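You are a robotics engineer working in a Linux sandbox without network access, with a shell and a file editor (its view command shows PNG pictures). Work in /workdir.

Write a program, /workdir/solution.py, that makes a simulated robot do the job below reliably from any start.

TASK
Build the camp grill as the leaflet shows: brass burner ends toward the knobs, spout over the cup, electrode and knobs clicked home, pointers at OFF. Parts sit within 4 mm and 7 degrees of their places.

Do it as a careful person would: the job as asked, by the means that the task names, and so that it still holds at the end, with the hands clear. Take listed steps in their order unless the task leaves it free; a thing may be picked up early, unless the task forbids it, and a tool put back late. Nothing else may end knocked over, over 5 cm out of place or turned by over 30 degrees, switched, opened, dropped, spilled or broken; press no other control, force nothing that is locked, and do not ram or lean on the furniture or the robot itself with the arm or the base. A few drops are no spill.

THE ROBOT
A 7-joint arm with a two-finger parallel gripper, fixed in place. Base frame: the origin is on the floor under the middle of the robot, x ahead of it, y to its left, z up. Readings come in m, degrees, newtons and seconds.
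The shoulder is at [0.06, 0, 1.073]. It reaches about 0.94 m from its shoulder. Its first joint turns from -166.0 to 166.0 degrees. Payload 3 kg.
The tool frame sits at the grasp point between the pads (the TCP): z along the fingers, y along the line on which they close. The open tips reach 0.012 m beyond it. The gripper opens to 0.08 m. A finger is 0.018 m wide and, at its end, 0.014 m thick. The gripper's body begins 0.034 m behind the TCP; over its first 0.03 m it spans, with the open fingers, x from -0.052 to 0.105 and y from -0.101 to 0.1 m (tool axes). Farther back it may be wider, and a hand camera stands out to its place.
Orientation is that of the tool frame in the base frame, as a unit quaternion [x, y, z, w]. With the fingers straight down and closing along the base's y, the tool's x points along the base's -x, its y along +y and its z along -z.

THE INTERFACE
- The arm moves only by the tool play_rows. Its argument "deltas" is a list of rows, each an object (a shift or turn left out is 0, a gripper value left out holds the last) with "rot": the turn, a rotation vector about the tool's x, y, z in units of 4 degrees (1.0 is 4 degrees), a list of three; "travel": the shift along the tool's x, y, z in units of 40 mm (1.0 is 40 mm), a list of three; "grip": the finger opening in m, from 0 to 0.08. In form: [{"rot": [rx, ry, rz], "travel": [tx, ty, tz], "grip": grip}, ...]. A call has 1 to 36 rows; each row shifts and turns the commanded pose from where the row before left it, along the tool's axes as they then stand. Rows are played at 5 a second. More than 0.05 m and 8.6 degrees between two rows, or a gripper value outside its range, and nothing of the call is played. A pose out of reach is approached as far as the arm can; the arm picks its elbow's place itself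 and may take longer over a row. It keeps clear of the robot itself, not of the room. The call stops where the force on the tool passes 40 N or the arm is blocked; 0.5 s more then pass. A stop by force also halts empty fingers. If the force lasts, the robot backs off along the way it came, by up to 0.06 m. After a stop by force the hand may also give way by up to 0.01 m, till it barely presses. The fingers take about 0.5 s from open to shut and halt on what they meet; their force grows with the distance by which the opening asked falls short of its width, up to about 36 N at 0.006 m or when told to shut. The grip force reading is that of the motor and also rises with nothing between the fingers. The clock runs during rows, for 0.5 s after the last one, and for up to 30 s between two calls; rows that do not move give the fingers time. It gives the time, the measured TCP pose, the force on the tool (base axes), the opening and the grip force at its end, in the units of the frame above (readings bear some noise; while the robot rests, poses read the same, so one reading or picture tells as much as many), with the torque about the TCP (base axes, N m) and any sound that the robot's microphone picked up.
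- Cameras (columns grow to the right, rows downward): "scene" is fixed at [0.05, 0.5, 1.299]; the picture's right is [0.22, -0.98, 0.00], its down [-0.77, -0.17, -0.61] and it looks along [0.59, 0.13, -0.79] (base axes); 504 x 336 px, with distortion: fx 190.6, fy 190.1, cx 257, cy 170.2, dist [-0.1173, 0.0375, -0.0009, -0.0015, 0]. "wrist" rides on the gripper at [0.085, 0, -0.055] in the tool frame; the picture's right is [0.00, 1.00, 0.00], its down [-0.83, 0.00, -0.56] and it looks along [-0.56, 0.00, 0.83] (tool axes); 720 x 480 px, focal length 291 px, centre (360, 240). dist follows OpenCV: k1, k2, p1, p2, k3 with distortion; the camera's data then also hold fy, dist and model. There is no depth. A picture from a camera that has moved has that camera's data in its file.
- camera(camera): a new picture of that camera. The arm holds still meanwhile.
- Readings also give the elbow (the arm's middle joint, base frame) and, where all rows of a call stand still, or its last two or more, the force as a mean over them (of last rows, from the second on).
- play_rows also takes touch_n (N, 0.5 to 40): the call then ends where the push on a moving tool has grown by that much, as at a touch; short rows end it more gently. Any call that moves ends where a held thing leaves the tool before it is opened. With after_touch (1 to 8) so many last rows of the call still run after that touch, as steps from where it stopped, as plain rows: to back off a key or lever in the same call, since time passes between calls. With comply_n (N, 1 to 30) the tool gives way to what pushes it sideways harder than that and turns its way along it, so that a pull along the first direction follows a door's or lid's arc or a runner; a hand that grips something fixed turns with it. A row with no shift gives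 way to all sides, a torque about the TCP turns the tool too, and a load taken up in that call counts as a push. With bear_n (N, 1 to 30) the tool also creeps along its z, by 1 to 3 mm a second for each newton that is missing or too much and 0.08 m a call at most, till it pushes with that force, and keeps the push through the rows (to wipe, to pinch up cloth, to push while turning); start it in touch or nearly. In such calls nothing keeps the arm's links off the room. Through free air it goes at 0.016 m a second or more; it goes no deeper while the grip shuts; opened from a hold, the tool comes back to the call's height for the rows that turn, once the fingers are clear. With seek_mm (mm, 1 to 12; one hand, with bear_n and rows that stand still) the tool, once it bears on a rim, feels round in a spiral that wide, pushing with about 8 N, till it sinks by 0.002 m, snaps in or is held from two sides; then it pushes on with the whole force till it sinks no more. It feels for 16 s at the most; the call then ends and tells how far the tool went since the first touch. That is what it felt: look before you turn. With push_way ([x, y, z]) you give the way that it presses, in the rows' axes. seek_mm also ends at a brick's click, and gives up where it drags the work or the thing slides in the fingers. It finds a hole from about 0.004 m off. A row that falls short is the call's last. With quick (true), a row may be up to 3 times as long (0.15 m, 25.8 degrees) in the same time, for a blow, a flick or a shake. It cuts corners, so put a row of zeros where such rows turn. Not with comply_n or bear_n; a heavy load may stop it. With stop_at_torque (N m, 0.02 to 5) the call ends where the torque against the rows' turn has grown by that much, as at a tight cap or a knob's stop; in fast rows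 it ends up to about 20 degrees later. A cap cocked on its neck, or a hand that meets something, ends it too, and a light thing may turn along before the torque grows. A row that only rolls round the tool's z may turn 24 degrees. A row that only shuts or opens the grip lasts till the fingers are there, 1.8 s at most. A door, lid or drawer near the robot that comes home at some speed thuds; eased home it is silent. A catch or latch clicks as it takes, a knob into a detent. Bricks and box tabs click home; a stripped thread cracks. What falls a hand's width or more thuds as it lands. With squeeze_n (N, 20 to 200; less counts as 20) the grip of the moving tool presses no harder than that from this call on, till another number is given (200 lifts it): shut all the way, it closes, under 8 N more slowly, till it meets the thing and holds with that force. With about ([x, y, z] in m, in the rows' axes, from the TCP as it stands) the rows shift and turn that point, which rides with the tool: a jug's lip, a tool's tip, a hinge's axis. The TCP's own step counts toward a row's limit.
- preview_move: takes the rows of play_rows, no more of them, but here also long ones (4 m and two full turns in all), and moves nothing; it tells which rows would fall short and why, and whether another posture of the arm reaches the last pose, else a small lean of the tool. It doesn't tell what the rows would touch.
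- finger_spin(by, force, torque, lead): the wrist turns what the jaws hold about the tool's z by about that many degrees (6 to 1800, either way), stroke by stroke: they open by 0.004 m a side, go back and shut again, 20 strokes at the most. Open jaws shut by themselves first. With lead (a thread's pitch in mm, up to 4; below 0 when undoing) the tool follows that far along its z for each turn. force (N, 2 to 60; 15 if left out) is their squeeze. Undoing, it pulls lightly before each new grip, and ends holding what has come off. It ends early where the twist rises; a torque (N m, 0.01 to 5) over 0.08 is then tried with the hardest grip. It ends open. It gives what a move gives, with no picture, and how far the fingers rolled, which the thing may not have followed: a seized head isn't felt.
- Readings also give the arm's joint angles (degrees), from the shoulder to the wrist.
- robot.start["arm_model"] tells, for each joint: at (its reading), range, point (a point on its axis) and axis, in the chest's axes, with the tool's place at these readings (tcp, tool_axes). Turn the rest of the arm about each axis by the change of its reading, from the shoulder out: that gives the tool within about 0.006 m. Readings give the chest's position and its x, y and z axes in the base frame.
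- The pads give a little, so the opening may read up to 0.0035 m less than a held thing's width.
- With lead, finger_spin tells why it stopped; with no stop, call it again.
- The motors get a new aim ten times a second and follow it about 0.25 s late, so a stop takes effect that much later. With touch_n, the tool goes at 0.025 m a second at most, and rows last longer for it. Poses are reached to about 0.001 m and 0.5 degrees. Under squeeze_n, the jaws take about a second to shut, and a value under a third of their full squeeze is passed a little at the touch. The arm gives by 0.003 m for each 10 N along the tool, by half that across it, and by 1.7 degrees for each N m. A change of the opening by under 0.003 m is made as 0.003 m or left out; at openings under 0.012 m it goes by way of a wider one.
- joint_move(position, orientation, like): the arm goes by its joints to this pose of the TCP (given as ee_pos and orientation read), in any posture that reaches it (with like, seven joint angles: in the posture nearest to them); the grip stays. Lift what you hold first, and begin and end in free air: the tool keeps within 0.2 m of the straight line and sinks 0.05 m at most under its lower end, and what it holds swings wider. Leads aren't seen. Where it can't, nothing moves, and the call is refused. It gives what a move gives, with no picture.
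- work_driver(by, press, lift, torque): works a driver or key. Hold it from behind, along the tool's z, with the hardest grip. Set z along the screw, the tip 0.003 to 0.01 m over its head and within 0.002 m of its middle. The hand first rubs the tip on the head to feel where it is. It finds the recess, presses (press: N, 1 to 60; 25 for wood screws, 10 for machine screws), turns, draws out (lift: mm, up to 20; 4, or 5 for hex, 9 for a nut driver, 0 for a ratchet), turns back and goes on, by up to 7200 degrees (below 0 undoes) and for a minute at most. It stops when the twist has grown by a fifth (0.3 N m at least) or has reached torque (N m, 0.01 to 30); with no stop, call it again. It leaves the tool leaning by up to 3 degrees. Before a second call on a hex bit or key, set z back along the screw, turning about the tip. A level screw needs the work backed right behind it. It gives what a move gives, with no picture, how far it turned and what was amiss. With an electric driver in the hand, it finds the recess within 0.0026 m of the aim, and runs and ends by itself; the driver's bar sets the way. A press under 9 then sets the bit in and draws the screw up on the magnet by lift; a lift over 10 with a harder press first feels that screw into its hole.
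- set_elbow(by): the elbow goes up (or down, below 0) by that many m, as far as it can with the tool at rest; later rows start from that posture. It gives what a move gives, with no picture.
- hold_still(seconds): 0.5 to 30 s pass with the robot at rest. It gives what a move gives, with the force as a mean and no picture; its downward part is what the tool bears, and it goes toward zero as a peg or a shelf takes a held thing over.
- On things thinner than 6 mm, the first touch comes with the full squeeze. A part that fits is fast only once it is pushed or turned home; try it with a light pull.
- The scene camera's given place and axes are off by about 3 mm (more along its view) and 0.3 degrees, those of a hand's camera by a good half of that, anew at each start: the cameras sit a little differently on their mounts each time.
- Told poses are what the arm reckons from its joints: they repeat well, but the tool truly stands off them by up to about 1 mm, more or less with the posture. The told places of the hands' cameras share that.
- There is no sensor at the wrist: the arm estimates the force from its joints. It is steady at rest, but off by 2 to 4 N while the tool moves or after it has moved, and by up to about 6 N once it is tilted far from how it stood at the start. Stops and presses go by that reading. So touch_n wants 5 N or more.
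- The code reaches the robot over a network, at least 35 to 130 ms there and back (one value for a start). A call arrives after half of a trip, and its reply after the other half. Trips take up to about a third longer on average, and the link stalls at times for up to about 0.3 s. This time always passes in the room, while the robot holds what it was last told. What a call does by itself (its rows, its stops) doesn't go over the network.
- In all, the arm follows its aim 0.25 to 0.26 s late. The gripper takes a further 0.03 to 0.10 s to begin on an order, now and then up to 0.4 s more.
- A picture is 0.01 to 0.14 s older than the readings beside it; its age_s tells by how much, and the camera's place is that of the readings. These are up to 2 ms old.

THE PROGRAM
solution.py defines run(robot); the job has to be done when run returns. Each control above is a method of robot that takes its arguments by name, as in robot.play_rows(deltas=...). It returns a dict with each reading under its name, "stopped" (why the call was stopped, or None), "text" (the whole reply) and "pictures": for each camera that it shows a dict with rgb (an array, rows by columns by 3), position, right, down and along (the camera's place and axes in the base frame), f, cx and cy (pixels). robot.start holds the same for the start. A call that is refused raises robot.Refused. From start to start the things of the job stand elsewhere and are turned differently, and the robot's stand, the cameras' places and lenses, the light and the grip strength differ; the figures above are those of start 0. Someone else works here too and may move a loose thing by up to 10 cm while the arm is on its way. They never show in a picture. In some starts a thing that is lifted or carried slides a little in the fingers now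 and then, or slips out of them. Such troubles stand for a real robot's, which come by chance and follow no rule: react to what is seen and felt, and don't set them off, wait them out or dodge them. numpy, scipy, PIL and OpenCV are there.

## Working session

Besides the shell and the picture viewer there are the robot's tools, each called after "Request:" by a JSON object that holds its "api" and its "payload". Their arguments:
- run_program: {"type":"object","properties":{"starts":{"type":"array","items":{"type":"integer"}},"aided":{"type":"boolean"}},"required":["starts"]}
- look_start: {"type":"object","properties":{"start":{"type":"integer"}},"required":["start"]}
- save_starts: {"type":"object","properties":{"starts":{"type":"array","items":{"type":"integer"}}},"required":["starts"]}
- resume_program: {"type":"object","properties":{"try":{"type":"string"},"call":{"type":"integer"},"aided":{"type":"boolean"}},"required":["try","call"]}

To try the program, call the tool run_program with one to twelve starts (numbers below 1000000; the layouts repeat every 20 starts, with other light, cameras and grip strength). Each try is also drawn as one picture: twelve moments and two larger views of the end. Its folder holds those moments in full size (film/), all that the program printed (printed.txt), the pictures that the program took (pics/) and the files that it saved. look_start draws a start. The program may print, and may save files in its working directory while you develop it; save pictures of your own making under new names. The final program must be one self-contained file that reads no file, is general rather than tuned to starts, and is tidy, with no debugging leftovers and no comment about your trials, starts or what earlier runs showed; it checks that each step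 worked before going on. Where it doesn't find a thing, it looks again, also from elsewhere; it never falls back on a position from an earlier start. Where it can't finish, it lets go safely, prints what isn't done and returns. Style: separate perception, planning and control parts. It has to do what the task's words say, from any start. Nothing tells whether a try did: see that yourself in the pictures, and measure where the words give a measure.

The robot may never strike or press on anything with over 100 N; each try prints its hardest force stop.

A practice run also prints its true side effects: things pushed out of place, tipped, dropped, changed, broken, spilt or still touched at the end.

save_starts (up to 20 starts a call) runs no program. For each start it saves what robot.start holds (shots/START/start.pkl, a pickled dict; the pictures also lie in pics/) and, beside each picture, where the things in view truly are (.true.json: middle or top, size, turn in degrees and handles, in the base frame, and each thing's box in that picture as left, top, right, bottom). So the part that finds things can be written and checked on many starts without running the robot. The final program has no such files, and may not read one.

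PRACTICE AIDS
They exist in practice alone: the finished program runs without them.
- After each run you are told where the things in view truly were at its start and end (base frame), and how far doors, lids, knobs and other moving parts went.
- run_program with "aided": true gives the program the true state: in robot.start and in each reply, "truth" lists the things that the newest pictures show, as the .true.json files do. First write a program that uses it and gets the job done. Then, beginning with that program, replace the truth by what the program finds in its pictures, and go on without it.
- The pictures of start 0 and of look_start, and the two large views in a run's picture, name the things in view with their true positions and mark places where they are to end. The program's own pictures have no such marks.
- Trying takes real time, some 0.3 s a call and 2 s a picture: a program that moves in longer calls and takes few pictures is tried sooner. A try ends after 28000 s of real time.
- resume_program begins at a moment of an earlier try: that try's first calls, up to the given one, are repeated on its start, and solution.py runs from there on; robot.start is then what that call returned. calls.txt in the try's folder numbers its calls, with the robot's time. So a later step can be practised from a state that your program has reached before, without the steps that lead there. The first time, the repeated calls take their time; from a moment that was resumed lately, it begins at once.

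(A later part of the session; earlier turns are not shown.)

```bash
cd /workdir; cat src/60_planner.py
```

```text
# ----------------------------------------------------------------------------
# Planning: grips, viewpoints and routes
# ----------------------------------------------------------------------------

RELEASE_GAP, MOST_GRIPS = 3.5, 400
FINGER_PLAY = {14: 0.0, 9: 0.2, 5: 0.8, 3: 3.0}     # spare opening before a grip, and its cost


@dataclass(eq=False)
class Place:
    """Where a part may be put: a seat, or a stopover from which it can be gripped better."""
    host: Thing
    local: np.ndarray
    entry: float = 0.0
    seat: int = None
    cost: float = 0.0
    swing: list = ()            # the tool's way down in the part's frame, if the part is laid over from upended

    @property
    def pose(self):
        return self.host.pose @ self.local


@dataclass
class Plan:
    """How to take a part and where to put it, or else the way to slide it free."""
    grip: Grip
    opening: float
    cost: float
    place: Place = None
    way: list = None
    swing: list = ()            # the tool's way up in the part's frame, if the part is upended


def cost_of(plan):
    return plan.cost if plan else np.inf


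def is_roomy(plan):
    return plan is not None and plan.opening > plan.grip.width + 4


def way_out(tool):
    """The steepest direction in which open fingers can leave what lies between them."""
    return unit(UP - tool[2, 1] * tool[:3, 1] - 1e-3 * tool[:3, 2])


def steepness(tools):
    """The cost of tool poses that are not upright; most of it goes to jaws that don't close level."""
    return (1 + tools[..., 2, 2]) + 3 * np.abs(tools[..., 2, 1])


def heading_of(tool):
    return np.degrees(np.arctan2(-tool[0, 1], tool[1, 1]))


def chance_grips(shape, pose):
    """Pinches that would hold a thing however it lies, found by sweeping the pads over it from many sides."""
    def swept(image, cells):
        return cv2.dilate(image, np.ones((cells, cells), np.uint8))

    points, grips = apply(pose, shape.skin(2)), []
    middle, level_axis = points.mean(0), pose[:3, np.abs(pose[2, :3]).argmin()]
    stride = int(np.clip(np.ptp(shape.hull, axis=0).max() / 30, 2, 6))
    headings = np.degrees(np.arctan2(level_axis[1], level_axis[0])) + np.arange(0, 360, 15)
    for heading, roll, pitch in grid_of(headings, (0, -12, 12, -24, 24), range(-60, 61, 15)):
        tool = shift(*middle) @ turn(z=heading) @ turn(x=roll) @ tool_down(0, pitch)
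        local = apply(inverse(tool), points)
        corner = 2 * np.floor(local[:, ::2].min(0) / 2) - 8
        cells = np.round((local[:, ::2] - corner) / 2).astype(int)
        sides = np.full((2, *cells.max(0) + 5), -1e3, np.float32)
        for image, side in zip(sides, SIDES):
            np.maximum.at(image, tuple(cells.T), np.float32(side * local[:, 1]))
        left, right = swept(sides[0], 7), swept(sides[1], 7)
        width, thickness = left + right, swept(sides[0], 2) + swept(sides[1], 2)
        bulge, skew = swept(sides[0], 11) + swept(sides[1], 11) - width, width - swept(thickness, 7)
        x, z = np.meshgrid(*(start + 2 * np.arange(count) for start, count in zip(corner, width.shape)), indexing="ij")
        spots = np.dstack([x, (right - left) / 2, z - 3])
        tips = tool[2, 3] + (spots + (0, 0, FINGER_TIP)) @ tool[2, :3] - 9 * abs(tool[2, 0]) - (width / 2 + 17) * abs(tool[2, 1])
        costs = 3 + skew / 2 + np.minimum(width - swept(thickness, 3), 2) / 2 + np.hypot(x, z) / 30
        firm = (width > 2.2) & (width < 70) & (bulge < 0.8) & (skew < 4) & (tips > points[:, 2].min() + 0.8)
        for row in np.flatnonzero(firm.any(1) & (x[:, 0] / 2 % stride == 0)):
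            depths = np.flatnonzero(firm[row])
            grips += [Grip(inverse(pose) @ tool @ shift(*spots[row, k]), float(width[row, k]), float(costs[row, k]), doubt=6)
                      for k in {depths[0], depths[costs[row, depths].argmin()]}]
    return grips


def come_to_rest(kind, pose):
    """The thing turned about its middle into the nearest of its rests."""
    top = max((pose[:3, :3] @ rest[2, :3] for rest in kind.rests), key=lambda top: top[2])
    pivot = shift(*apply(pose, kind.shape.middle))
    return pivot @ turn(*righting(top)) @ inverse(pivot) @ pose


def righting(direction):
    """The least turn that makes the direction point up, as a rotation vector."""
    return unit(np.cross(direction, UP)) * np.degrees(np.arccos(np.clip(direction[2], -1, 1)))


def arc(foot, heading, length, angles, pitches):
    """Tool poses on a circle about the foot, which lies that way and at these angles from straight down."""
    return [shift(*foot) @ turn(z=heading) @ turn(y=-angle) @ shift(z=length) @ turn(y=angle) @ tool_down(0, pitch)
            for angle, pitch in zip(angles, pitches)]


def spread(toll, start):
    """The least sum of tolls from the start to each cell of a grid."""
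    distance = np.full(toll.shape, np.inf)
    distance[start] = 0
    for _ in range(max(toll.shape)):
        distance = np.minimum(distance, minimum_filter(distance, 3) + toll)
        for axis in range(toll.ndim):
            distance = np.minimum(distance, minimum_filter(distance, np.eye(toll.ndim, dtype=int)[axis] * 2 + 1) + 0.7 * toll)
    return distance


def trace_back(distance, end):
    """The cells from the start to the end."""
    way = [np.array(end)]
    while distance[tuple(way[0])] > 0:
        near = np.clip(way[0] + grid_of(*[(-1, 0, 1)] * distance.ndim).astype(int), 0, np.array(distance.shape) - 1)
        way.insert(0, near[distance[tuple(near.T)].argmin()])
    return way


class Planner:
    """Chooses tool poses that the arm reaches and that keep the hand clear of things."""

    def __init__(self, kinematics, world):
        self.kinematics, self.world = kinematics, world
        self.hand, self.coarse_hand = hand_shape().skin(4), hand_shape().skin(14)
        self.shut_fingers = finger_shape(0.1).skin(2)

    def relief(self, *left_out):
        return Relief(self.world.others(*left_out), yaw_of(self.world.one(FIREBOX).pose))

    def fingers(self, opening):
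        return self.shut_fingers + np.sign(self.shut_fingers[:, 1:2]) * (0, opening / 2, 0)

    def body(self, opening, load=None):
        """Points on all that travels with the tool; load is a shape with its pose in the tool frame."""
        points = [self.coarse_hand, self.fingers(opening)[::12]]
        return np.vstack(points + ([apply(load[1], load[0].skin(12))] if load else []))

    def finger_risk(self, relief, tool, opening):
        """How near the fingers come to things at this pose and on their way out."""
        way = way_out(tool)
        poses = [shift(*step * way) @ tool for step in ((0, 15, 30) if way[2] < 0.99 else (0,))]
        tight = relief.room(poses, self.fingers(opening), 0, 1, 2, 4).min(1) < 0.4
        return np.inf if tight[0] else np.dot((1.0, 0.6, 0.3), tight[1:])

    def hand_risk(self, relief, poses):
        near, far = relief.room(poses, self.hand, 2, 7)
        return np.where(near < 1.5, np.inf, np.clip(1 - far / 8, 0, 1))

    def effort(self, relief, poses):
        """Postures for the poses and their strain, which is endless where the arm can't go."""
        joints, short = self.kinematics.solve(poses)
        _, anchors, _ = self.kinematics.forward(joints)
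        blocked = short > 0.5
        for share in (0.0, 0.3, 0.6):
            link = anchors[:, 4] + share * (anchors[:, 3] - anchors[:, 4])
            blocked |= relief.room([shift(*point) for point in link], [(0, 0, 0)], 70)[0] < 75
        return joints, np.where(blocked, np.inf, self.kinematics.strain(joints))

    def _rate(self, relief, poses, costs):
        """Adds the hand's risk and the arm's strain to the costs; also gives the postures."""
        costs = np.where(poses[:, 2, 2] > 0.1, np.inf, costs)
        joints = np.zeros((len(poses), 7))
        for measure in ("hand", "arm"):
            good = np.isfinite(costs)
            if good.any() and measure == "hand":
                costs[good] += self.hand_risk(relief, poses[good])
            elif good.any():
                joints[good], strain = self.effort(relief, poses[good])
                ways = [shift(*50 * way_out(pose) + 20 * UP) for pose in poses[good]]
                costs[good] += strain + self.effort(relief, ways @ poses[good])[1]
        return costs, joints

    def _rate_grips(self, relief, holds, costs):
        """The same for pairs of a part's pose and a grip, both at rest and tipped up."""
        if any(grip.tilt for _, grip in holds):
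            costs = self._rate(relief, np.array([raised(pose @ tipped(grip.tilt) @ grip.tool, 30)
                                                 for pose, grip in holds]), costs)[0]
        return self._rate(relief, np.array([pose @ grip.tool for pose, grip in holds]), costs)

    def usable(self, thing, grips, relief=None):
        """The likeliest grips that come from above as the thing now lies, and plainly run into nothing."""
        def clear(grip):
            shape, way = thing.kind.shape, way_out(thing.pose @ grip.tool) @ thing.pose[:3, :3]
            fingers = apply(grip.tool, self.fingers(grip.width + 3)[::5])
            return not shape.holds(apply(grip.tool, self.hand), 3) and (
                shape.holds(fingers, 0) or not any(shape.holds(fingers + back * way, 0) for back in (8, 16, 30)))

        tools = thing.pose @ np.reshape([grip.tool for grip in grips], (-1, 4, 4))
        order = np.argsort(steepness(tools) + [grip.cost for grip in grips], kind="stable")
        order = order[tools[order, 2, 2] < -0.25]
        if relief and len(order) > MOST_GRIPS:
            order = order[relief.room(tools[order], self.coarse_hand, 2)[0] > 1.5]
            order = [k for k in order if relief.room(tools[k], self.fingers(grips[k].width + 3)[::12], 0)[0] > 0.4]
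        return [grips[k] for k in order[:MOST_GRIPS] if clear(grips[k])]

    def picks(self, relief, thing, grips):
        """The grips that can be had where the thing lies: (grip, opening, cost, posture)."""
        grips = self.usable(thing, grips, relief)
        if not grips:
            return []
        tools = np.array([thing.pose @ grip.tool for grip in grips])
        options = np.array([[self.finger_risk(relief, tool, min(grip.width + play, 80)) + cost
                             for play, cost in FINGER_PLAY.items()] for grip, tool in zip(grips, tools)])
        options[np.isinf(options[:, -1])] = np.inf
        openings = np.array(list(FINGER_PLAY))[options.argmin(1)] + [grip.width for grip in grips]
        costs = options.min(1) + steepness(tools) + [grip.cost for grip in grips]
        costs, joints = self._rate_grips(relief, [(thing.pose, grip) for grip in grips], costs)
        return [pick for pick in zip(grips, openings, costs, joints) if np.isfinite(pick[2])]

    def plans(self, relief, picks, places):
        """Yields the ways to put a part at one of the places after one of the picks, about best first."""
        pairs = [(pick, place, place.pose @ pick[0].result.tool) for pick, place in product(picks, places)]
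        pairs = sorted(((pick[2] + place.cost + steepness(tool), pick, place, tool) for pick, place, tool in pairs
                        if tool[2, 2] < 0.1), key=lambda pair: pair[0])
        for first in range(0, len(pairs), 500):
            costs, picks, places, tools = zip(*pairs[first:first + 500])
            costs = [cost + self.finger_risk(relief, tool, pick[0].result.width + RELEASE_GAP)
                     for cost, pick, tool in zip(costs, picks, tools)]
            costs, joints = self._rate_grips(relief, [(place.pose, pick[0].result) for pick, place in zip(picks, places)], costs)
            costs += np.abs(joints - [pick[3] for pick in picks])[:, 4:].sum(1) / 300
            for k in np.argsort(costs)[:np.isfinite(costs).sum()]:
                yield Plan(*picks[k][:2], costs[k], places[k])

    def seating(self, thing, relief=None):
        """The best plan that takes the thing straight to a free seat, if there is one."""
        kind, relief = thing.kind, relief or self.relief(thing)
        seats = [Place(self.world.one(FIREBOX), pose, kind.entry, seat) for seat in self.world.free_seats(kind)
                 for pose in turned_alike(kind, kind.seats[seat])]
        return next(self.plans(relief, self.picks(relief, thing, kind.grips), seats), None)

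    def stands(self, relief, thing):
        """The stands on the grill from which the thing could go on to a seat."""
        kind, firebox = thing.kind, self.world.one(FIREBOX)
        rooms = relief.room([firebox.pose @ stand for stand in kind.stands], kind.shape.skin(6), 3)[0]
        onward = [(stand, self.seating(Thing(kind, firebox.pose @ stand), relief))
                  for stand, room in zip(kind.stands, rooms) if room > -2 - kind.entry * kind.round]
        return [Place(firebox, pose, kind.entry * kind.round, cost=plan.cost) for stand, plan in onward if plan
                for pose in turned_alike(kind, stand)]

    def open_spots(self, relief, thing):
        """For each tray and the plate, the point of its floor with the most room round it."""
        for host in self.world.things:
            if host.kind.floor and host is not thing and tilt_of(host.pose) < 3:
                points = grid_of(*np.outer(host.kind.shape.hull.max(0)[:2], np.linspace(-0.7, 0.7, 9)), (host.kind.floor,))
                rooms = relief.room([host.pose @ shift(*point) for point in points], [(0, 0, 2)], 20, 30, 40, 55, 70)
                yield host, points[((rooms > 0).sum(0) - np.hypot(*points.T[:2]) / 200).argmax()]

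    def lay_downs(self, relief, thing):
        """Open places where the thing can be let go so that it comes to rest as near upright as may be."""
        shape, turns = thing.kind.shape, []
        rests = [(thing.pose[:3, :3] @ rest[2, :3], round(tilt_of(rest))) for rest in thing.kind.rests]
        for tilt in {tilt for _, tilt in rests if tilt < tilt_of(come_to_rest(thing.kind, thing.pose)) + 10}:
            way = righting(max((top for top, its_tilt in rests if its_tilt == tilt), key=lambda top: top[2]))
            for short in (0, 14, 28, 42)[:2 if tilt and len(rests) > 2 else 4]:
                pose = turn(*way - short * unit(way)) @ thing.pose
                fall = apply(resting_on(0, shape, pose) - resting_on(0, shape, come_to_rest(thing.kind, pose)), shape.middle)[2]
                if not short or (np.linalg.norm(way) > short + 10 and fall < 25):
                    turns.append((turn(z=-yaw_of(pose)) @ pose, tilt / 12 + short / 14))
        return [replace(place, local=raised(place.local, fall), cost=place.cost + fall / 2)
                for place in self._open_places(relief, thing, turns) for fall in (0, 6, 14)]

    def _open_places(self, relief, thing, turns):
        """The places at the open spots where the thing has room; turns are its attitudes with their costs."""
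        shape = thing.kind.shape
        places = [Place(host, shift(*spot[:2]) @ resting_on(spot[2], shape, turn(z=yaw) @ pose), cost=cost)
                  for host, spot in self.open_spots(relief, thing) for pose, cost in turns for yaw in ALL_ROUND]
        rooms = relief.room([place.pose for place in places], shape.skin(10), 6)[0] if places else []
        return [place for place, room in zip(places, rooms) if room > -2]

    def turning_over(self, relief, thing, grips):
        """For a long part on its back: upend it by one end, and lay it over while it pivots in the fingers."""
        def far_end(grip):
            return apply(inverse(grip.tool), shape.middle - (np.sign(grip.tool[0, 3]) * half, 0, 0))

        def cost_of_way(poses):
            return self._rate(relief, np.array(poses), np.zeros(len(poses)))[0].max()

        shape, half = thing.kind.shape, np.ptp(thing.kind.shape.hull[:, 0]) / 2
        grips = [grip for grip in grips if 8 < half - abs(grip.tool[0, 3]) < 26 and abs((thing.pose @ grip.tool)[2, 1]) < 0.1
                 and 0.4 < unit(far_end(grip))[0] < 0.9]
        for grip, opening, cost, _ in sorted(self.picks(relief, thing, grips), key=lambda pick: pick[2])[:6]:
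            tool, (across, _, along) = thing.pose @ grip.tool, far_end(grip)
            length, hang = np.hypot(across, along), np.degrees(np.arctan2(across, along))
            angles = np.linspace(np.degrees(np.arctan2(tool[2, 0], -tool[2, 2])) - hang, 0, 10)
            up = arc(apply(tool, (across, 0, along)) + 6 * UP, heading_of(tool), length, angles, angles + hang)
            plans = []
            for place in self._open_places(relief, thing, [(frame(), 0)]) if np.isfinite(cost_of_way(up)) else ():
                down = arc((half + 3, 0, 8), 0, length, np.linspace(20, 88, 10), np.linspace(hang + 20, 0, 10))
                down = [shift(-k) @ pose for k, pose in enumerate(down)]
                plans.append(Plan(grip, opening, cost + cost_of_way(place.pose @ down), replace(place, swing=down),
                                  swing=list(inverse(thing.pose) @ up)))
            if np.isfinite(min(map(cost_of, plans), default=np.inf)):
                return min(plans, key=cost_of)
        return None

    def setting_down(self, thing, relief=None, look_ahead=True):
        """The best plan that lays the thing down in an open place from which it can go on, if there is one."""
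        kind, relief = thing.kind, relief or self.relief(thing)
        grips = [*kind.grips, *kind.spare_grips, *chance_grips(kind.shape, thing.pose)]
        if kind in (BURNER, SHIELD) and tilt_of(thing.pose) > 135 and (plan := self.turning_over(relief, thing, grips)):
            return plan
        tried = []
        for plan in self.plans(relief, self.picks(relief, thing, grips), self.lay_downs(relief, thing)):
            floor = apply(plan.place.host.pose, (0, 0, plan.place.host.kind.floor))[2]
            pose = shift(*apply(plan.place.pose, kind.shape.middle)[:2]) @ resting_on(
                floor, kind.shape, come_to_rest(kind, plan.place.pose))
            if all(max(gap(pose, other)) > 40 for _, other in tried):
                if not look_ahead or self._goes_on(Thing(kind, pose), relief):
                    return plan
                tried.append((plan, pose))
            if len(tried) == 8:
                break
        return tried[0][0] if tried else None

    def _goes_on(self, thing, relief):
        plan = self.best_plan(thing, relief, False)
        return bool(plan and plan.place) and (plan.place.host.kind is FIREBOX or tilt_of(plan.place.pose) < tilt_of(thing.pose) - 25)

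    def best_plan(self, thing, relief=None, look_ahead=True):
        """Straight to a seat with a roomy grip if that can be; else a slide, a tight grip or a stopover."""
        kind, relief = thing.kind, relief or self.relief(thing)
        plan = self.seating(thing, relief)
        if plan and not is_roomy(plan) and kind is SHIELD:
            plan = self.slide(relief, thing) or plan
        if plan is None and kind.stands:
            grips = kind.grips if kind.round else [*kind.grips, *kind.spare_grips]
            plan = next(self.plans(relief, self.picks(relief, thing, grips), self.stands(relief, thing)), None)
        if plan is None and kind is SHIELD and tilt_of(thing.pose) < 3:
            plan = self.slide(relief, thing)
        return plan or self.setting_down(thing, relief, look_ahead) or self.slide(relief, thing)

    def hindrance(self, thing):
        """The small loose part without which the thing could be gripped much better, if there is one."""
        def distance(part):
            return np.linalg.norm(apply(thing.pose, thing.kind.shape.points) - part.middle, axis=1).min()

        near = [part for kind in (KNOB, CUP) for part in self.world.loose(kind) if part is not thing and distance(part) < 65]
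        cost = cost_of(self.best_plan(thing))
        return next((part for part in sorted(near, key=distance)
                     if cost_of(self.best_plan(thing, self.relief(thing, part))) < cost - 2 and self.setting_down(part)), None)

    def presses(self, relief, thing):
        """A few unlike ways to rest the fingertips on the thing, best first."""
        skin, chosen = apply(thing.pose, thing.kind.shape.skin(3)), []
        top = skin[(skin[:, 2] - 0.3 * np.hypot(*(skin - thing.middle).T[:2])).argmax()]
        on_top = lying(thing.pose, presses_on([top], ALL_ROUND, 2))
        for press in self.usable(thing, [*thing.kind.presses, *on_top]):
            tool = thing.pose @ press.tool
            if (len(chosen) < 10 and all(np.hypot(*gap(press.tool, other.tool)) > 25 for other in chosen)
                    and relief.room(tool, self.body(press.width), 2)[0, 0] > 0
                    and np.isfinite(self._rate(relief, tool[None], [0.0])[0][0])):
                chosen.append(press)
        return chosen

    def slide(self, relief, thing):
        """For a hemmed-in thing: where to press on it, and its way to a place where it can be gripped."""
        kind, presses = thing.kind, self.presses(relief, thing)
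        if not presses:
            return None
        steps = np.arange(-45, 46) * 3.5
        moves, size, start = grid_of(steps, steps, (0,)), (len(steps),) * 2, (len(steps) // 2,) * 2
        rest = Thing(kind, come_to_rest(kind, thing.pose))
        top = thing.pose[:3, :3] @ rest.pose[2, :3]
        moves[:, 2] = np.maximum(0, -moves @ top / top[2]) * (0.9 < top[2] < 0.998)       # a ramp rides up what it lies on
        poses, skin = np.array([shift(*move) @ thing.pose for move in moves]), kind.shape.skin(14)
        rubbing = np.dot((60, 6, 1), np.array(relief.room(poses, skin, 0, 1, 4)) < -2)
        near = (rubbing < 60) | (np.linalg.norm(moves, axis=1) < 6)
        ends = poses @ inverse(thing.pose) @ rest.pose
        ends[:, 2, 3] -= relief.room(ends, skin, 0)[0]
        level = (apply(inverse(thing.pose), thing.middle) @ (ends - poses)[:, 2, :3].T + (ends - poses)[:, 2, 3]) > -30
        grips = self.usable(rest, [*kind.grips, *kind.spare_grips]) or self.usable(rest, chance_grips(kind.shape, rest.pose))
        ways = []
        for press in presses:
            toll = np.full(len(poses), np.inf)
            clear = relief.room(poses[near] @ press.tool, self.body(press.width), 2)[0] > 0
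            toll[near] = np.where(clear & level[near], 1 + rubbing[near], np.inf)
            distance = spread(toll.reshape(size), start)
            behind = (moves @ thing.pose[:3, 1] * press.tool[1, 3] < 1) | (kind is not SHIELD)
            reached = np.flatnonzero(np.isfinite(distance.ravel()) & (rubbing < 6) & behind & moves.any(1))
            total = distance.ravel()[reached] + self._cramp(relief, ends[reached], skin, grips[:3])
            for end in reached[np.argsort(total)[:40:8]]:
                if self.picks(relief, Thing(kind, ends[end]), grips):
                    way = trace_back(distance, np.unravel_index(end, size))
                    way = [inverse(thing.pose) @ poses[np.ravel_multi_index(cell, size)] for cell in way]
                    ways.append(Plan(press, press.width, total[reached == end][0], way=way))
                    break
            if len(ways) > 1:
                break
        return min(ways, key=cost_of, default=None)

    def _cramp(self, relief, poses, skin, grips):
        """For each pose of a thing, how little room the easiest of these grips would have, and how uneven the ground is."""
        best = np.full(len(poses), np.inf)
        for grip in grips:
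            rooms = relief.room(poses @ grip.tool, self.body(grip.width + 5), 1, 3, 6, 10)
            best = np.minimum(best, np.dot((1000, 40, 15, 5), np.array(rooms) < 0.3))
        return best + 200 * (relief.room(poses, skin[np.abs(skin[:, 0]) < 8], 0)[0] > 1.5)

    def standoff(self, tool, distance, aside=0):
        """The tool drawn back and to its upper or nearer side, as far as it reaches, with the open hand clear."""
        relief, way = self.relief(), way_out(tool)
        side = tool[:3, 1] * np.sign(tool[:3, 1] @ (5 * UP - unit(tool[:3, 3] * (1, 1, 0))))
        poses = np.array([shift(*share * (distance * way + aside * side)) @ tool for share in (1, 0.8, 0.6, 0.4)])
        poses[:, 2, 3] += np.maximum(0, 4 - relief.room(poses, self.body(80), 3)[0])
        return poses[np.argmax(self.effort(relief, poses)[1] < 1.5)]

    def viewpoint(self, point, distance, heading, pitch, body):
        """A free tool pose with the point in clear view, as near as may be to the wishes."""
        relief = self.relief()
        ray = NOMINAL_MOUNT[:3, :3] @ unit((0, -0.15, 1))
        wishes = grid_of(np.arange(-180, 180, 15), (0, -15, 15, -30 * np.sign(pitch)), (0, 30, 70, 120))
        poses = np.array([shift(*point) @ tool_down(heading + turned, pitch + leaned)
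                          @ shift(*(-NOMINAL_MOUNT[:3, 3] - (distance + back) * ray)) for turned, leaned, back in wishes])
        costs = np.abs(wishes) @ (1 / 45, 1 / 25, 1 / 40) + self.effort(relief, poses)[1]
        costs[relief.room(poses, body, 15)[0] < 15] = np.inf
        return poses[costs.argmin()] if np.isfinite(costs.min()) else None

    def routes(self, start, joints, goal, body, relief):
        """Ways from start to goal, lowest first: straight up, across above all things, straight down."""
        goal_joints = self.kinematics.solve([goal])[0][0]
        expected = (goal_joints - joints) @ (1, 0, 1, 0, 0, 0, -1)
        swing = expected + wrap(heading_of(goal) - heading_of(start) - expected)
        unswung = frame(turn(z=-swing)[:3, :3] @ goal[:3, :3], goal[:3, 3])
        distance, angle = gap(start, unswung)
        shares = np.linspace(0, 1, int(np.clip(max(distance / 20, (angle + abs(swing)) / 8), 2, 30)) + 1)
        inward = unit((self.kinematics.anchors[0] - (start + goal)[:3, 3] / 2) * (1, 1, 0))
        routes = []
        for bow in (0, 80, -80, 160):
            poses = np.array([blend(start, unswung, share) for share in shares])
            poses[:, :3, :3] = [turn(z=share * swing)[:3, :3] for share in shares] @ poses[:, :3, :3]
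            poses[:, :3, 3] += np.outer(bow * np.sin(np.pi * shares), inward)
            lack = 12 - relief.room(poses, body, 15)[0]
            level = np.where(lack > 0, poses[:, 2, 3] + lack, 0).max()
            poses[:, 2, 3] = np.maximum(poses[:, 2, 3], level)
            routes.append((poses[:, 2, 3].mean() + abs(bow) / 3, list(poses)))
        return [poses for _, poses in sorted(routes, key=lambda route: route[0])]
```

```bash
cd /workdir; cat src/25_kinds.py; cat src/70_arm.py
```

```text
# ----------------------------------------------------------------------------
# Models: how each kind of thing rests, is gripped and is seated
# ----------------------------------------------------------------------------

def tool_down(heading, pitch=0.0):
    """Fingers down with the camera looking toward heading; pitch leans the fingers that way."""
    return turn(z=heading) @ turn(y=180 - pitch)


@dataclass(eq=False)
class Grip:
    tool: np.ndarray            # the tool's pose in the part's frame
    width: float
    cost: float = 0.0
    tilt: float = 0.0           # how far the part is tipped up while it is carried
    bottoms: bool = False       # the fingertips go down till they touch
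    doubt: float = 0.0          # by how much the part may turn out narrower
    becomes: "Grip" = None      # the grip that results, if the fingers turn the part as they shut

    @property
    def result(self):
        return self.becomes or self


@dataclass(eq=False)
class Kind:
    name: str
    shape: Shape
    count: int = 1
    span: float = 360.0         # the turn after which it looks the same
    round: bool = False
    packed: tuple = (frame(),)  # how it may lie in its tray
    rests: tuple = (frame(),)   # how it may lie on a level top
    falls: tuple = ()           # in which attitudes it is looked for after a fall
    floor: float = None         # the height of its floor, if parts may be laid on that
    grips: tuple = ()
    spare_grips: tuple = ()     # those that only serve to lay it down elsewhere
    presses: tuple = ()         # where the fingertips may rest on it to slide it
    seats: tuple = ()           # its places in the firebox's frame
    stands: tuple = ()          # places there from which a lying one can be taken to its seat
    entry: float = 0.0          # how far above its seat it meets its guides
    way_in: tuple = ()          # the poses through which it goes into its guides, in the seat's frame
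    aside: float = 0.0          # how far from the side it must be looked at, being thin
    squeeze: float = 200.0
    push: float = 0.0           # the force that clicks it home


def turned_alike(kind, pose, step=30):
    """The poses at which a part sits just as well as at this one; a round one is turned in steps."""
    return [pose @ turn(z=angle) for angle in np.arange(0, 360, step if kind.round else kind.span)]


def pinches(points, headings, width, pitches=(0,), cost=0.0, reach_cost=0.01):
    """Grips from above; those near the part's middle and with an upright tool cost least."""
    return [Grip(shift(*point) @ tool_down(heading, pitch), width,
                 cost + reach_cost * np.hypot(*point[:2]) + abs(pitch) / 30)
            for point in points for heading in headings for pitch in pitches]


def presses_on(points, headings, opening, cost=0.0):
    """Poses with the fingertips resting on these points."""
    return [Grip(shift(*point) @ tool_down(heading, pitch) @ shift(-8 * np.sign(pitch), 0, -FINGER_TIP), opening,
                 cost + np.hypot(*point[:2]) / 100 + abs(pitch) / 30)
            for point in points for heading in headings for pitch in (0, -15, 15, -30, 30, -42)]


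def rolled(*angles, spins=(0,)):
    return [turn(x=angle) @ turn(z=spin) for angle in angles for spin in spins]


def lying(rest, grips):
    """Grips that are told for a part lying as in rest, in the part's own frame."""
    return [replace(grip, tool=inverse(rest) @ grip.tool) for grip in grips]


ALONG_Y, ALONG_X, ALL_ROUND = (0, 180), (90, 270), range(0, 360, 30)
LEANS = (0, -10, 10, -20, 20)
ON_ITS_SIDE = shift(0, 22, 6.5) @ turn(x=90)


def electrode_kind():
    """A lying electrode is first stood in a post. A hemmed-in one is pinched by its ends, above its pins."""
    across = [Grip(shift(0, -along, 14 + abs(pitch) / 6.5) @ tool_down(90, pitch), 13, abs(pitch) / 30 + abs(along - 2) / 10)
              for along in (2, 6, -2) for pitch in (0, -10, 10, 20)]
    off_middle = [Grip(shift(0, -along, FINGER_TIP + tip) @ tool_down(heading), 13, abs(along) / 10 + tip / 5)
                  for along in (1, 6, 10, 14, 17, -4, -8, -12, -15) for heading in ALONG_X for tip in (2, 5, 8)]
    by_ends = [Grip(shift(0, -0.75, 6.5) @ tool_down(heading, pitch) @ shift(aside, 0, -FINGER_TIP - above), 26.5,
                    above + abs(pitch) / 40 + (aside / 6) ** 2, bottoms=True)
               for heading, pitch, above, aside in grid_of(ALONG_Y, range(-30, 31, 10), (2.8, 4.2), (0, -3.5, 3.5, -6, 6))]
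    return Kind("electrode", electrode_shape(), round=True, packed=(shift(z=2), ON_ITS_SIDE), rests=(ON_ITS_SIDE,),
                falls=rolled(0, 25, 50, 70, 90, 110, 130, 155, 180),
                grips=pinches([(0, 0, 29)], ALL_ROUND, 13, (0, -15, 15)) + lying(ON_ITS_SIDE, across),
                spare_grips=lying(ON_ITS_SIDE, off_middle + by_ends), seats=(shift(0, 0, 22.5),), entry=9, push=25,
                stands=[shift(x, y, POST_TOP - 9.5) for x, y in POSTS])


def tipped(angle):
    """The plate in its own frame, opened like a lid about its back pins, or its front pins for an angle below 0."""
    hinge = shift(0, 78 * np.sign(angle), 2.5)
    return raised(hinge, 10 * np.sin(np.radians(abs(angle)))) @ turn(x=-angle) @ inverse(hinge)


def plate_grips():
    """Held level by its rim the plate pries the fingers open, so it is carried hanging."""
    return [Grip(shift(x, 86 * side, 26) @ tool_down(heading), 4, (40 - tilt) / 8 + (x / 25) ** 2, -side * tilt, True)
            for x, side in ((0, 1), (-25, 1), (25, 1), (-20, -1), (20, -1), (-35, -1), (35, -1))
            for heading in ALONG_Y for tilt in (40, 34, 28, 22, 15)]


def scoop(grip, angle):
    """The grip for a guard that lies flat: one finger comes in under its top edge and lifts it to the other."""
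    edge = shift(0, 0, 68)
    tool = edge @ turn(x=-angle) @ shift(0, 34.5 * np.sign(angle)) @ inverse(edge) @ grip.tool
    return Grip(tool, 72, grip.cost + 2, becomes=grip)


def guard_kind(name, length):
    """A guard has little play lengthwise: one corner goes in first and is slid to its channel's end.

    One that lies flat is pinched by its edges and laid across a corner of the plate, to be scooped up from there.
    """
    seats, corner = GUARD_SEATS[length], shift(length / 2)
    slanted = corner @ turn(y=np.degrees(13 / length)) @ inverse(corner)
    way_in = [shift(x, 0, z) @ slanted for x, z in ((-4.5, 28), (-4.5, 15), (2.2, 15))] + [shift(2.2, 0, 14), shift(z=8)]
    points = grid_of(np.linspace(22 - length / 2, length / 2 - 22, 7), (0,), (61,))
    grips = [grip for pitch in (12, 22, 0, -12, 32, -22, 42)
             for grip in pinches(points, ALONG_Y, 2.8, (pitch,), (abs(pitch - 12) - abs(pitch)) / 30, 0.025)]
    scoops = [scoop(grip, angle) for grip in grips for angle in (20, -20, 31, -31) if abs(grip.tool[0, 3]) < 30]
    flat = [shift(z=1.4) @ turn(x=90) @ turn(z=angle) @ shift(z=-34) for angle in (0, 180)]
    by_edges = [Grip(shift(x, 34 * np.sign(roll), tip) @ turn(x=roll) @ shift(0, -34 * np.sign(roll), FINGER_TIP) @ tool_down(heading),
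                     68 - roll ** 2 / 120, abs(x) / 15 + tip / 2 + abs(roll) / 20, bottoms=True)
                for x, heading, tip, roll in grid_of((0, -15, 15, -30, 30), ALONG_Y, (0.8, 1.8), (0, -7, 7, -14, 14))]
    presses = presses_on([(0, 0, 2.8)], ALONG_X, 60) + presses_on(
        grid_of(np.linspace(22 - length / 2, length / 2 - 22, 5), (0,), (2.8,)), ALL_ROUND, 14, 0.5)
    stands = [shift(105 * x, 75 * y, PLATE_SEAT + 30) @ turn(z=np.degrees(np.arctan2(x, -y)) + skew) @ flat[0]
              for x, y, skew in grid_of(SIDES, SIDES, (0, -20, 20, -40, 40))]
    return Kind(name, guard_shape(length), len(seats), 180, rests=rolled(90, -90), grips=grips + scoops,
                falls=rolled(0, 15, 30, 45, 90, 135, 150, 165),
                spare_grips=lying(flat[0], by_edges) + lying(flat[1], by_edges),
                presses=lying(flat[0], presses) + lying(flat[1], presses),
                seats=seats, stands=stands, entry=22, way_in=way_in, aside=60)


PLATE_SEAT = 73.3
FIREBOX = Kind("firebox", firebox_shape())
LEAFLET = Kind("leaflet", leaflet_shape())
BURNER_TRAY = Kind("burner tray", tray_shape(260, 130), floor=TRAY_FLOOR)
PLATE_TRAY = Kind("plate tray", tray_shape(270, 190, holder=True), floor=TRAY_FLOOR)
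ELECTRODE = electrode_kind()
BURNER = Kind("burner", burner_shape(), 2, rests=rolled(0, 90, 180, 270), falls=rolled(0, 35, -35, 90, 180, 270),
              grips=pinches(grid_of((0, -20, 20, -40, 40), (0,), (16,)), ALONG_Y, 20, LEANS),
              presses=[press for rest, top in zip(rolled(0, 90, 180, 270), (8, 10, 8, 10)) for press in lying(
                  rest @ shift(z=-8), presses_on(grid_of((-12, 30, -55), (0,), (top,)), ALONG_X, 50)
                  + presses_on(grid_of((-85, -45, 20, 60), (0,), (top,)), ALL_ROUND, 2, 1.0))],
              seats=[shift(0, 45 * side, 29) for side in SIDES], entry=11)
SHIELD = Kind("flame shield", shield_shape(), 2, 180, rests=rolled(0, 156, -156), falls=rolled(0, 30, 70, 120, 156),
              grips=pinches(grid_of((0, -25, 25, -50, 50), (0,), (14,)), ALONG_Y, 40)
              + pinches(grid_of((0, -25, 25, -50, 50), (0,), (15.2,)), ALONG_Y, 40, (-10, 10), 0.6),
              presses=pinches([(0, 14 * side, 16.7 + FINGER_TIP) for side in SIDES], ALONG_X, 70, LEANS)
              + [press for side in SIDES for press in lying(turn(x=156 * side) @ shift(0, -9.2 * side, -13.2),
                                                            pinches([(0, 0, FINGER_TIP)], ALONG_X, 70, LEANS))],
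              seats=[shift(0, 45 * side, 52) for side in SIDES], entry=10)
CUP = Kind("grease cup", cup_shape(), span=180,
           rests=rolled(0, 180) + rolled(90, spins=(0, 90, 180, 270)), falls=rolled(0, 180) + rolled(30, 60, 90, spins=(0, 90)),
           grips=pinches([(0, 0, 31)], ALONG_X, 55.2, LEANS)
           + pinches([(-27, 0, 31), (27, 0, 31)], ALONG_X, 1.2, LEANS, 1.0)
           + pinches([(0, -19, 31), (0, 19, 31)], ALONG_Y, 1.2, LEANS, 1.0),
           seats=(shift(0, -118, 29),), entry=16, squeeze=20)
KNOB = Kind("knob", knob_shape(), 2,
            rests=rolled(0, 131, -131, 180) + rolled(90, spins=range(0, 360, 5)),
            falls=rolled(0, 131, 180) + rolled(35, spins=(0, 90, 180, 270)) + rolled(90, spins=range(0, 180, 30)),
            grips=pinches([(0, 0, 31.8)], ALONG_Y, 11) + pinches([(0, 0, 32.6)], ALONG_Y, 11, (-10, 10), 0.8),
            spare_grips=pinches([(0, 0, 15)], ALL_ROUND, 33, cost=1.5),
            seats=[shift(165, 45 * side, 61.5) for side in SIDES], entry=14, push=25)
PLATE = Kind("cooking plate", plate_shape(), falls=rolled(0, 180), floor=12.7, grips=plate_grips(),
             seats=(shift(z=PLATE_SEAT),), entry=9)
SHORT_GUARD = guard_kind("short wind guard", 130)
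LONG_GUARD = guard_kind("long wind guard", 190)

ORDER = (ELECTRODE, BURNER, SHIELD, CUP, KNOB, PLATE, LONG_GUARD, SHORT_GUARD)
# ----------------------------------------------------------------------------
# Control: the robot's tools in mm and degrees
# ----------------------------------------------------------------------------

class Trouble(Exception):
    """A step did not go as it should."""


class Dropped(Trouble):
    """The held thing left the fingers."""


def row_between(a, b):
    twist = to_twist(inverse(a) @ b)
    return {"travel": (twist[:3] / 40).tolist(), "rot": (twist[3:] / 4).tolist()}


class Arm:
    """Moves the tool along poses, works the fingers and takes pictures."""

    def __init__(self, robot):
        self.robot = robot
        self.kinematics = Kinematics(robot.start["arm_model"], robot.start["chest position"])
        self.lens = Lens()
        self.camera_offsets = []
        self.clicks = 0
        self._note(robot.start)

    def _note(self, reply):
        self.reply = reply
        rotation = Rotation.from_quat(reply["orientation"]).as_matrix()
        self.pose = frame(rotation, 1000 * np.array(reply["ee_pos"]))
        self.joints = np.array(reply["joint angles"], float)
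        self.opening = 1000 * reply["gripper_width"]
        self.force = np.array(reply["contact_force"], float)
        self.stopped = reply["stopped"]
        self.clicks += any(sound in str(reply.get("heard")) for sound in ("click", "snap"))

    def play(self, rows, **options):
        """Plays the rows; tells whether they ran to their end."""
        for first in range(0, len(rows), 36):
            self._note(self.robot.play_rows(deltas=rows[first:first + 36], **options))
            if "left the tool" in str(self.stopped):
                raise Dropped("a part slipped from the fingers")
            if self.stopped:
                return False
        return True

    def rows(self, poses, step, start=None):
        """Rows of at most step mm through the poses."""
        rows, last = [], self.pose if start is None else start
        for pose in poses:
            distance, angle = gap(last, pose)
            count = int(max(distance / step, angle / 8.3)) + 1
            between = [blend(last, pose, k / count) for k in range(count + 1)]
            rows += [row_between(a, b) for a, b in zip(between[:-1], between[1:])]
            last = pose
        return rows

    def move(self, pose, step=20.0, **options):
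        return self.play(self.rows([pose], step), **options)

    def can_follow(self, poses):
        rows = [row_between(a, b) for a, b in zip([self.pose, *poses], poses)]
        return "row" not in str(self.robot.preview_move(deltas=rows).get("would fall short"))

    def take_route(self, route, goal):
        """Up to the route, along it and down to the goal, with a pause at each corner."""
        rise, fall = (abs(a[2, 3] - b[2, 3]) > 3 for a, b in ((self.pose, route[0]), (route[-1], goal)))
        return self.play(self.rows(route[:1], 18) + [{}] * int(rise) + self.rows(route[1:], 35, route[0])
                         + [{}] * int(fall) + self.rows([goal], 18, route[-1]))

    def raise_elbow(self):
        self._note(self.robot.set_elbow(by=0.25))

    def take_usual_posture(self):
        """Comes back to the tool's present pose by way of the joints."""
        like = self.kinematics.solve([self.pose])[0][0].tolist()
        self._note(self.robot.joint_move(position=self.reply["ee_pos"], orientation=self.reply["orientation"], like=like))

    def set_fingers(self, opening, **options):
        self.play([{"grip": float(np.clip(opening, 0, 80)) / 1000}], **options)

    def rest(self, seconds=0.5):
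        self._note(self.robot.hold_still(seconds=seconds))

    def look(self):
        """A wrist picture. Its camera data tell the tool's pose more finely than the readings."""
        self.rest()
        picture = self.robot.camera(camera="wrist")["pictures"]["wrist"]
        axes = np.array([picture["right"], picture["down"], picture["along"]]).T
        camera = frame(Rotation.from_matrix(axes).as_matrix(), 1000 * np.array(picture["position"]))
        tool = camera @ inverse(NOMINAL_MOUNT)
        self.camera_offsets.append(tool[:3, 3] - self.pose[:3, 3])
        self.pose = shift(*-np.mean(self.camera_offsets, 0)) @ tool
        return View(picture, self.pose, self.opening, self.lens)
```

```bash
cd /workdir; cat src/75_scout.py; cat dev/drop.py tmp/q_plate.py; cat dev/tr.sh
```

```text
# ----------------------------------------------------------------------------
# Control: travelling and looking
# ----------------------------------------------------------------------------

SHOULDER = np.array([60.0, 0.0, 0.0])
SURVEY_SPOTS = ((12, 400), (12, 570), (45, 570), (78, 570), (78, 400), (45, 400))    # bearing, range
SURVEY_HEIGHT = 1080.0
SURVEY_TURNS = (-50, 0, 50)     # how the camera is turned in one wide search after the other


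def camera_at(position, heading, pitch):
    """The tool pose that has the camera at this position."""
    return shift(*position) @ tool_down(heading, pitch) @ shift(*-NOMINAL_MOUNT[:3, 3])


def bearing(angle):
    return turn(z=angle)[:3, 0]


class NoWay(Trouble):
    """The arm can't get to a pose."""


class Amiss(Trouble):
    """A trouble that calls for a new look at a certain thing."""

    def __init__(self, thing, how="is not where it should be"):
        super().__init__(f"the {thing.kind.name} {how}")
        self.thing = thing


class Scout:
    """Takes the tool and its load through free air, and keeps the world up to date."""

    def __init__(self, arm, world, planner):
        self.arm, self.world, self.planner = arm, world, planner
        self.load, self.hold = None, None       # the held thing and its pose in the tool frame
        self.grip = None                        # how it was taken
        self.wide_searches = 0

    def body(self):
        return self.planner.body(self.arm.opening, self.load and (self.load.kind.shape, self.hold))

    def travel(self, goal):
        """Goes to the goal; an empty arm that has wound itself up is first unwound high over the table."""
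        if abs(self.arm.joints[2]) > 75 and not self.load:
            self._go(camera_at(SHOULDER + 500 * bearing(45) + 1220 * UP, 45, 0))
            with suppress(self.arm.robot.Refused):
                self.arm.take_usual_posture()
        self._go(goal)

    def _go(self, goal):
        arm = self.arm
        if max(gap(arm.pose, goal)) < 4:
            return
        for route in self.planner.routes(arm.pose, arm.joints, goal, self.body(), self.planner.relief()):
            if arm.can_follow([*route, goal]):
                if not arm.take_route(route, goal) or gap(arm.pose, goal)[0] > 10:
                    raise Trouble("the arm was stopped on its way")
                if abs(arm.joints[2]) > 20:
                    arm.raise_elbow()
                return
        raise NoWay("the arm found no way")

    def look(self):
        """A picture; it also tells how a load now sits in the fingers, save the plate, which shows too little."""
        view = self.arm.look()
        if self.load and not self.grip.tilt:
            self.load.support, hold = find_in_hand(view, self.load.kind.shape, self.hold)
            self.hold = hold if self.load.support > 0.3 else self.hold
        if self.load:
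            view.riders.append((self.load.kind.shape, self.hold))
        return view

    def survey(self, turned=0):
        """Pictures of the whole table from above."""
        views = []
        for angle, distance in SURVEY_SPOTS:
            pose = camera_at(SHOULDER + distance * bearing(angle) + SURVEY_HEIGHT * UP, angle + turned, -15)
            if self.world.all(FIREBOX):
                self.travel(pose)
            elif not self.arm.move(pose, 35):
                raise Trouble("the arm was stopped on its way")
            views.append(self.look())
        return views

    def get_bearings(self):
        """Finds all things for the first time, and the camera's true place with the firebox's help."""
        arm, world = self.arm, self.world
        arm.set_fingers(80)
        arm.move(raised(arm.pose, max(0, 1050 - arm.pose[2, 3])))
        views = self.survey()
        table = [SHOULDER + distance * bearing(angle) + TABLE_TOP * UP
                 for angle, distance in grid_of(np.arange(5, 85, 1.5), np.arange(400, 750, 15))]
        arm.lens.white = table_white(views, np.array(table))
        world.find_furnishings(views)
        if not world.all(FIREBOX):
            raise Trouble("the firebox was not found")
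        firebox = world.one(FIREBOX)
        close = []
        for heading in (215, 135, 45, -45):
            self.travel(camera_at(firebox.middle - 70 * bearing(heading) + 215 * UP, heading, -12))
            close.append(self.look())
        firebox.pose = calibrate([views[2], views[5], *close], FIREBOX.shape, firebox.pose)
        for thing in world.things:
            if thing is not firebox:
                world.settle(thing, views)
        world.find_parts(views)
        for tray in world.all(PLATE_TRAY) + world.all(BURNER_TRAY):
            if world.missing():
                world.find_parts([*self.look_round(tray.middle, 260, (-50, 50)), *views])

    def look_from(self, point, distance, ways):
        """Pictures of a point; ways are the tool's headings and pitches."""
        views = []
        for heading, pitch in ways:
            pose = self.planner.viewpoint(point, distance, heading, pitch, self.body())
            if pose is not None:
                with suppress(NoWay):
                    self.travel(pose)
                    views.append(self.look())
        return views or [self.look()]

    def look_round(self, point, distance, turns):
        """Pictures of a point from nearly above, with the camera turned by these angles from facing outward."""
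        outward = np.degrees(np.arctan2(point[1], point[0] - SHOULDER[0]))
        return self.look_from(point, distance, [(outward + angle, -12) for angle in turns])

    def look_closely(self, shape, pose):
        """Pictures of a thing from above and slantwise from both its sides."""
        middle = apply(pose, shape.middle)
        return self.look_round(middle, 140, (0,)) + self.look_from(middle, 150, [(yaw_of(pose) + 90 * side, 12) for side in SIDES])

    def confirm(self, thing, views):
        if not self.world.refit(thing, views) or self.world.is_gone(thing, views[-1]):
            raise Amiss(thing)

    def follow(self, host):
        """Checks that a thing is where it was, and looks for it if it is not; tells whether it was."""
        views = [self.look()]
        if not self.world.in_view(host, views) or self.world.refit(host, views):
            return True
        self.arm.move(raised(self.arm.pose, 60))
        if host.kind.grips or not self.world.find_moved(host, [*views, self.look()]):
            raise Amiss(host)
        return False

    def take_stock(self, views):
        """Checks all that the views show, and looks closer at what seems amiss; tells which kinds went missing.

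        A part that is gone is forgotten, and one that is off its seat is loose again.
        """
        world, gone = self.world, []
        for thing in sorted(world.things, key=lambda thing: bool(thing.kind.grips)):
            if not world.in_view(thing, views) or world.as_noted(thing, views):
                continue
            if not thing.kind.grips:
                world.find_moved(thing, views)
                continue
            close = self.look_round(thing.middle, 150, (-45, 45)) if thing.seat is not None else views
            if thing.seat is not None:
                world.refresh(world.one(FIREBOX), close)
            if not world.refit(thing, close):
                world.things.remove(thing)
                gone.append(thing.kind)
            elif not world.sits_well(thing):
                thing.seat = None
        return [kind for kind in ORDER if kind in gone]

    def search(self, kinds, views, centre, half_width, needed):
        """Looks for missing parts in the views, and at the likeliest finds from close by."""
        world = self.world
        for kind in kinds:
            finds = []
            for quality, pose in world.strays(kind, views, centre, half_width, 4):
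                if kind in world.missing() and quality > WORTH_A_LOOK:
                    close = self.look_closely(kind.shape, pose)
                    finds += world.strays(kind, [*close, *views], apply(pose, kind.shape.middle), 45, 1, [pose])
                    world.add(kind, finds, SURELY_FOUND)
            world.add(kind, sorted(finds, key=merit, reverse=True), needed)

    def track_down(self, point):
        """Brings the world up to date round a point, and over the whole table if a part is still missing.

        What has fallen is looked for first, since it may hide other things.
        """
        world = self.world
        views = self.look_round(point, 220, (0, -75, 75))
        self.search(world.missing(), views, point, 170, FOUND)
        self.search(self.take_stock(views), views, point, 170, FOUND)
        if world.missing():
            self.wide_searches += 1
            views = self.survey(SURVEY_TURNS[self.wide_searches % len(SURVEY_TURNS)])
            self.take_stock(views)
            world.find_furnishings(views)
            world.find_parts(views, SURELY_FOUND)
            self.search(world.missing(), views, *WORK_AREA, FOUND)
# practice only: lets go of a part on purpose, to exercise the recovery
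import random, zlib
DROP_CHANCE=globals().get('DROP_CHANCE',{})
MOST_TROUBLES=16
_dropped=set()
_put=Handler.put
def _drop_put(self,place):
    s=self.scout; kind=s.load.kind; key=(kind.name,len(self.world.free_seats(kind)))
    rng=random.Random(zlib.crc32(repr((key,np.round(self.world.one(FIREBOX).pose[:2,3],2).tolist(),globals().get('DROP_SEED',0))).encode()))
    if key not in _dropped and rng.random()<DROP_CHANCE.get(kind.name,0):
        _dropped.add(key); arm=self.arm; goal=self.hover(place); share=rng.choice([0,rng.random(),rng.random(),rng.random(),1.0])
        route=next(r for r in self.planner.routes(arm.pose,arm.joints,goal,s.body(),self.planner.relief()) if arm.can_follow([*r,goal]))
        part=route[:max(1,round(share*len(route)))]
        if share>0: arm.take_route(part,part[-1])
        _say('DROP',kind.name,'%.2f'%share,(arm.pose@s.hold)[:3,3])
        arm._note(arm.robot.play_rows(deltas=[{'grip':min(arm.opening+8,80)/1000}])); arm.rest(1)
        raise Dropped('let go on purpose: '+kind.name)
    return _put(self,place)
Handler.put=_drop_put
# a part that fails again and again is written off, so that the try goes on with the others
MOST_TROUBLES,MOST_MOVES,MOST_WIDE_SEARCHES=24,50,99
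_KINDS=globals().get('KINDS',ORDER); _skip={}; _tries={}
_free=World.free_seats
Job.undone=lambda s:[k for k in _KINDS if len(s.world.free_seats(k))>_skip.get(k.name,0)]
_next=Job.next_part
def _next_part(s,kind):
    key=(kind.name,len(s.world.free_seats(kind)),_skip.get(kind.name,0)); _tries[key]=_tries.get(key,0)+1
    if _tries[key]>6 or (_tries[key]>1 and sum("can't be gripped" in l or 'was found' in l for l in _LOG[-40:] if '>> ' in l and kind.name in l)>0):
        _skip[kind.name]=len(s.world.free_seats(kind)); raise Trouble('WRITTEN OFF '+kind.name)
    return _next(s,kind)
Job.next_part=_next_part
DROP_CHANCE={'cooking plate':1}
KINDS=(PLATE,)
#!/bin/bash
# tr.sh RUN FROM TO : condensed trace
awk -F'[][|]' -v a=$2 -v b=$3 '$2>=a && $2<=b' /workdir/runs/$1*/trace.txt | grep -v "${4:-refit\|\] q \|sink [0-9]\|hold 0.[789]}" | sed 's/stopped in row.*/STOP/; s/array//g; s/  */ /g' | cut -c1-${W:-210} | awk '{k=substr($0,index($0," "))} k!=p{print} {p=k}'
```

```bash
cd /workdir; for r in 034_start5 034_start11 034_start9; do echo == $r; grep -n "DROP\|>> " runs/$r/trace.txt | cut -c1-160 | tail -25; done
```

```text
== 034_start5
11:[58|v12] DROP cooking plate 1.00 [425.5 393.  910.9]
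12:[60|v12] >> let go on purpose: cooking plate
54:[152|v32] >> a part slipped from the fingers
83:[210|v44] >> no cooking plate was found
108:[266|v56] >> WRITTEN OFF cooking plate
127:[298|v62] >> the grill is built
== 034_start11
11:[58|v12] DROP cooking plate 1.00 [409.3 319.  909.5]
12:[60|v12] >> let go on purpose: cooking plate
56:[156|v32] >> a part slipped from the fingers
96:[239|v49] >> a part slipped from the fingers
126:[300|v60] >> a part slipped from the fingers
156:[355|v72] >> no cooking plate was found
167:[387|v77] >> WRITTEN OFF cooking plate
183:[415|v83] >> the grill is built
== 034_start9
12:[61|v12] DROP cooking plate 1.00 [372.4 291.2 909.6]
13:[63|v12] >> let go on purpose: cooking plate
63:[153|v26] >> the cooking plate did not slide free
112:[233|v37] >> the cooking plate did not slide free
155:[308|v48] >> the cooking plate did not slide free
193:[377|v59] >> the cooking plate did not slide free
231:[448|v70] >> the cooking plate did not slide free
242:[465|v73] >> WRITTEN OFF cooking plate
262:[496|v79] >> the grill is built
```

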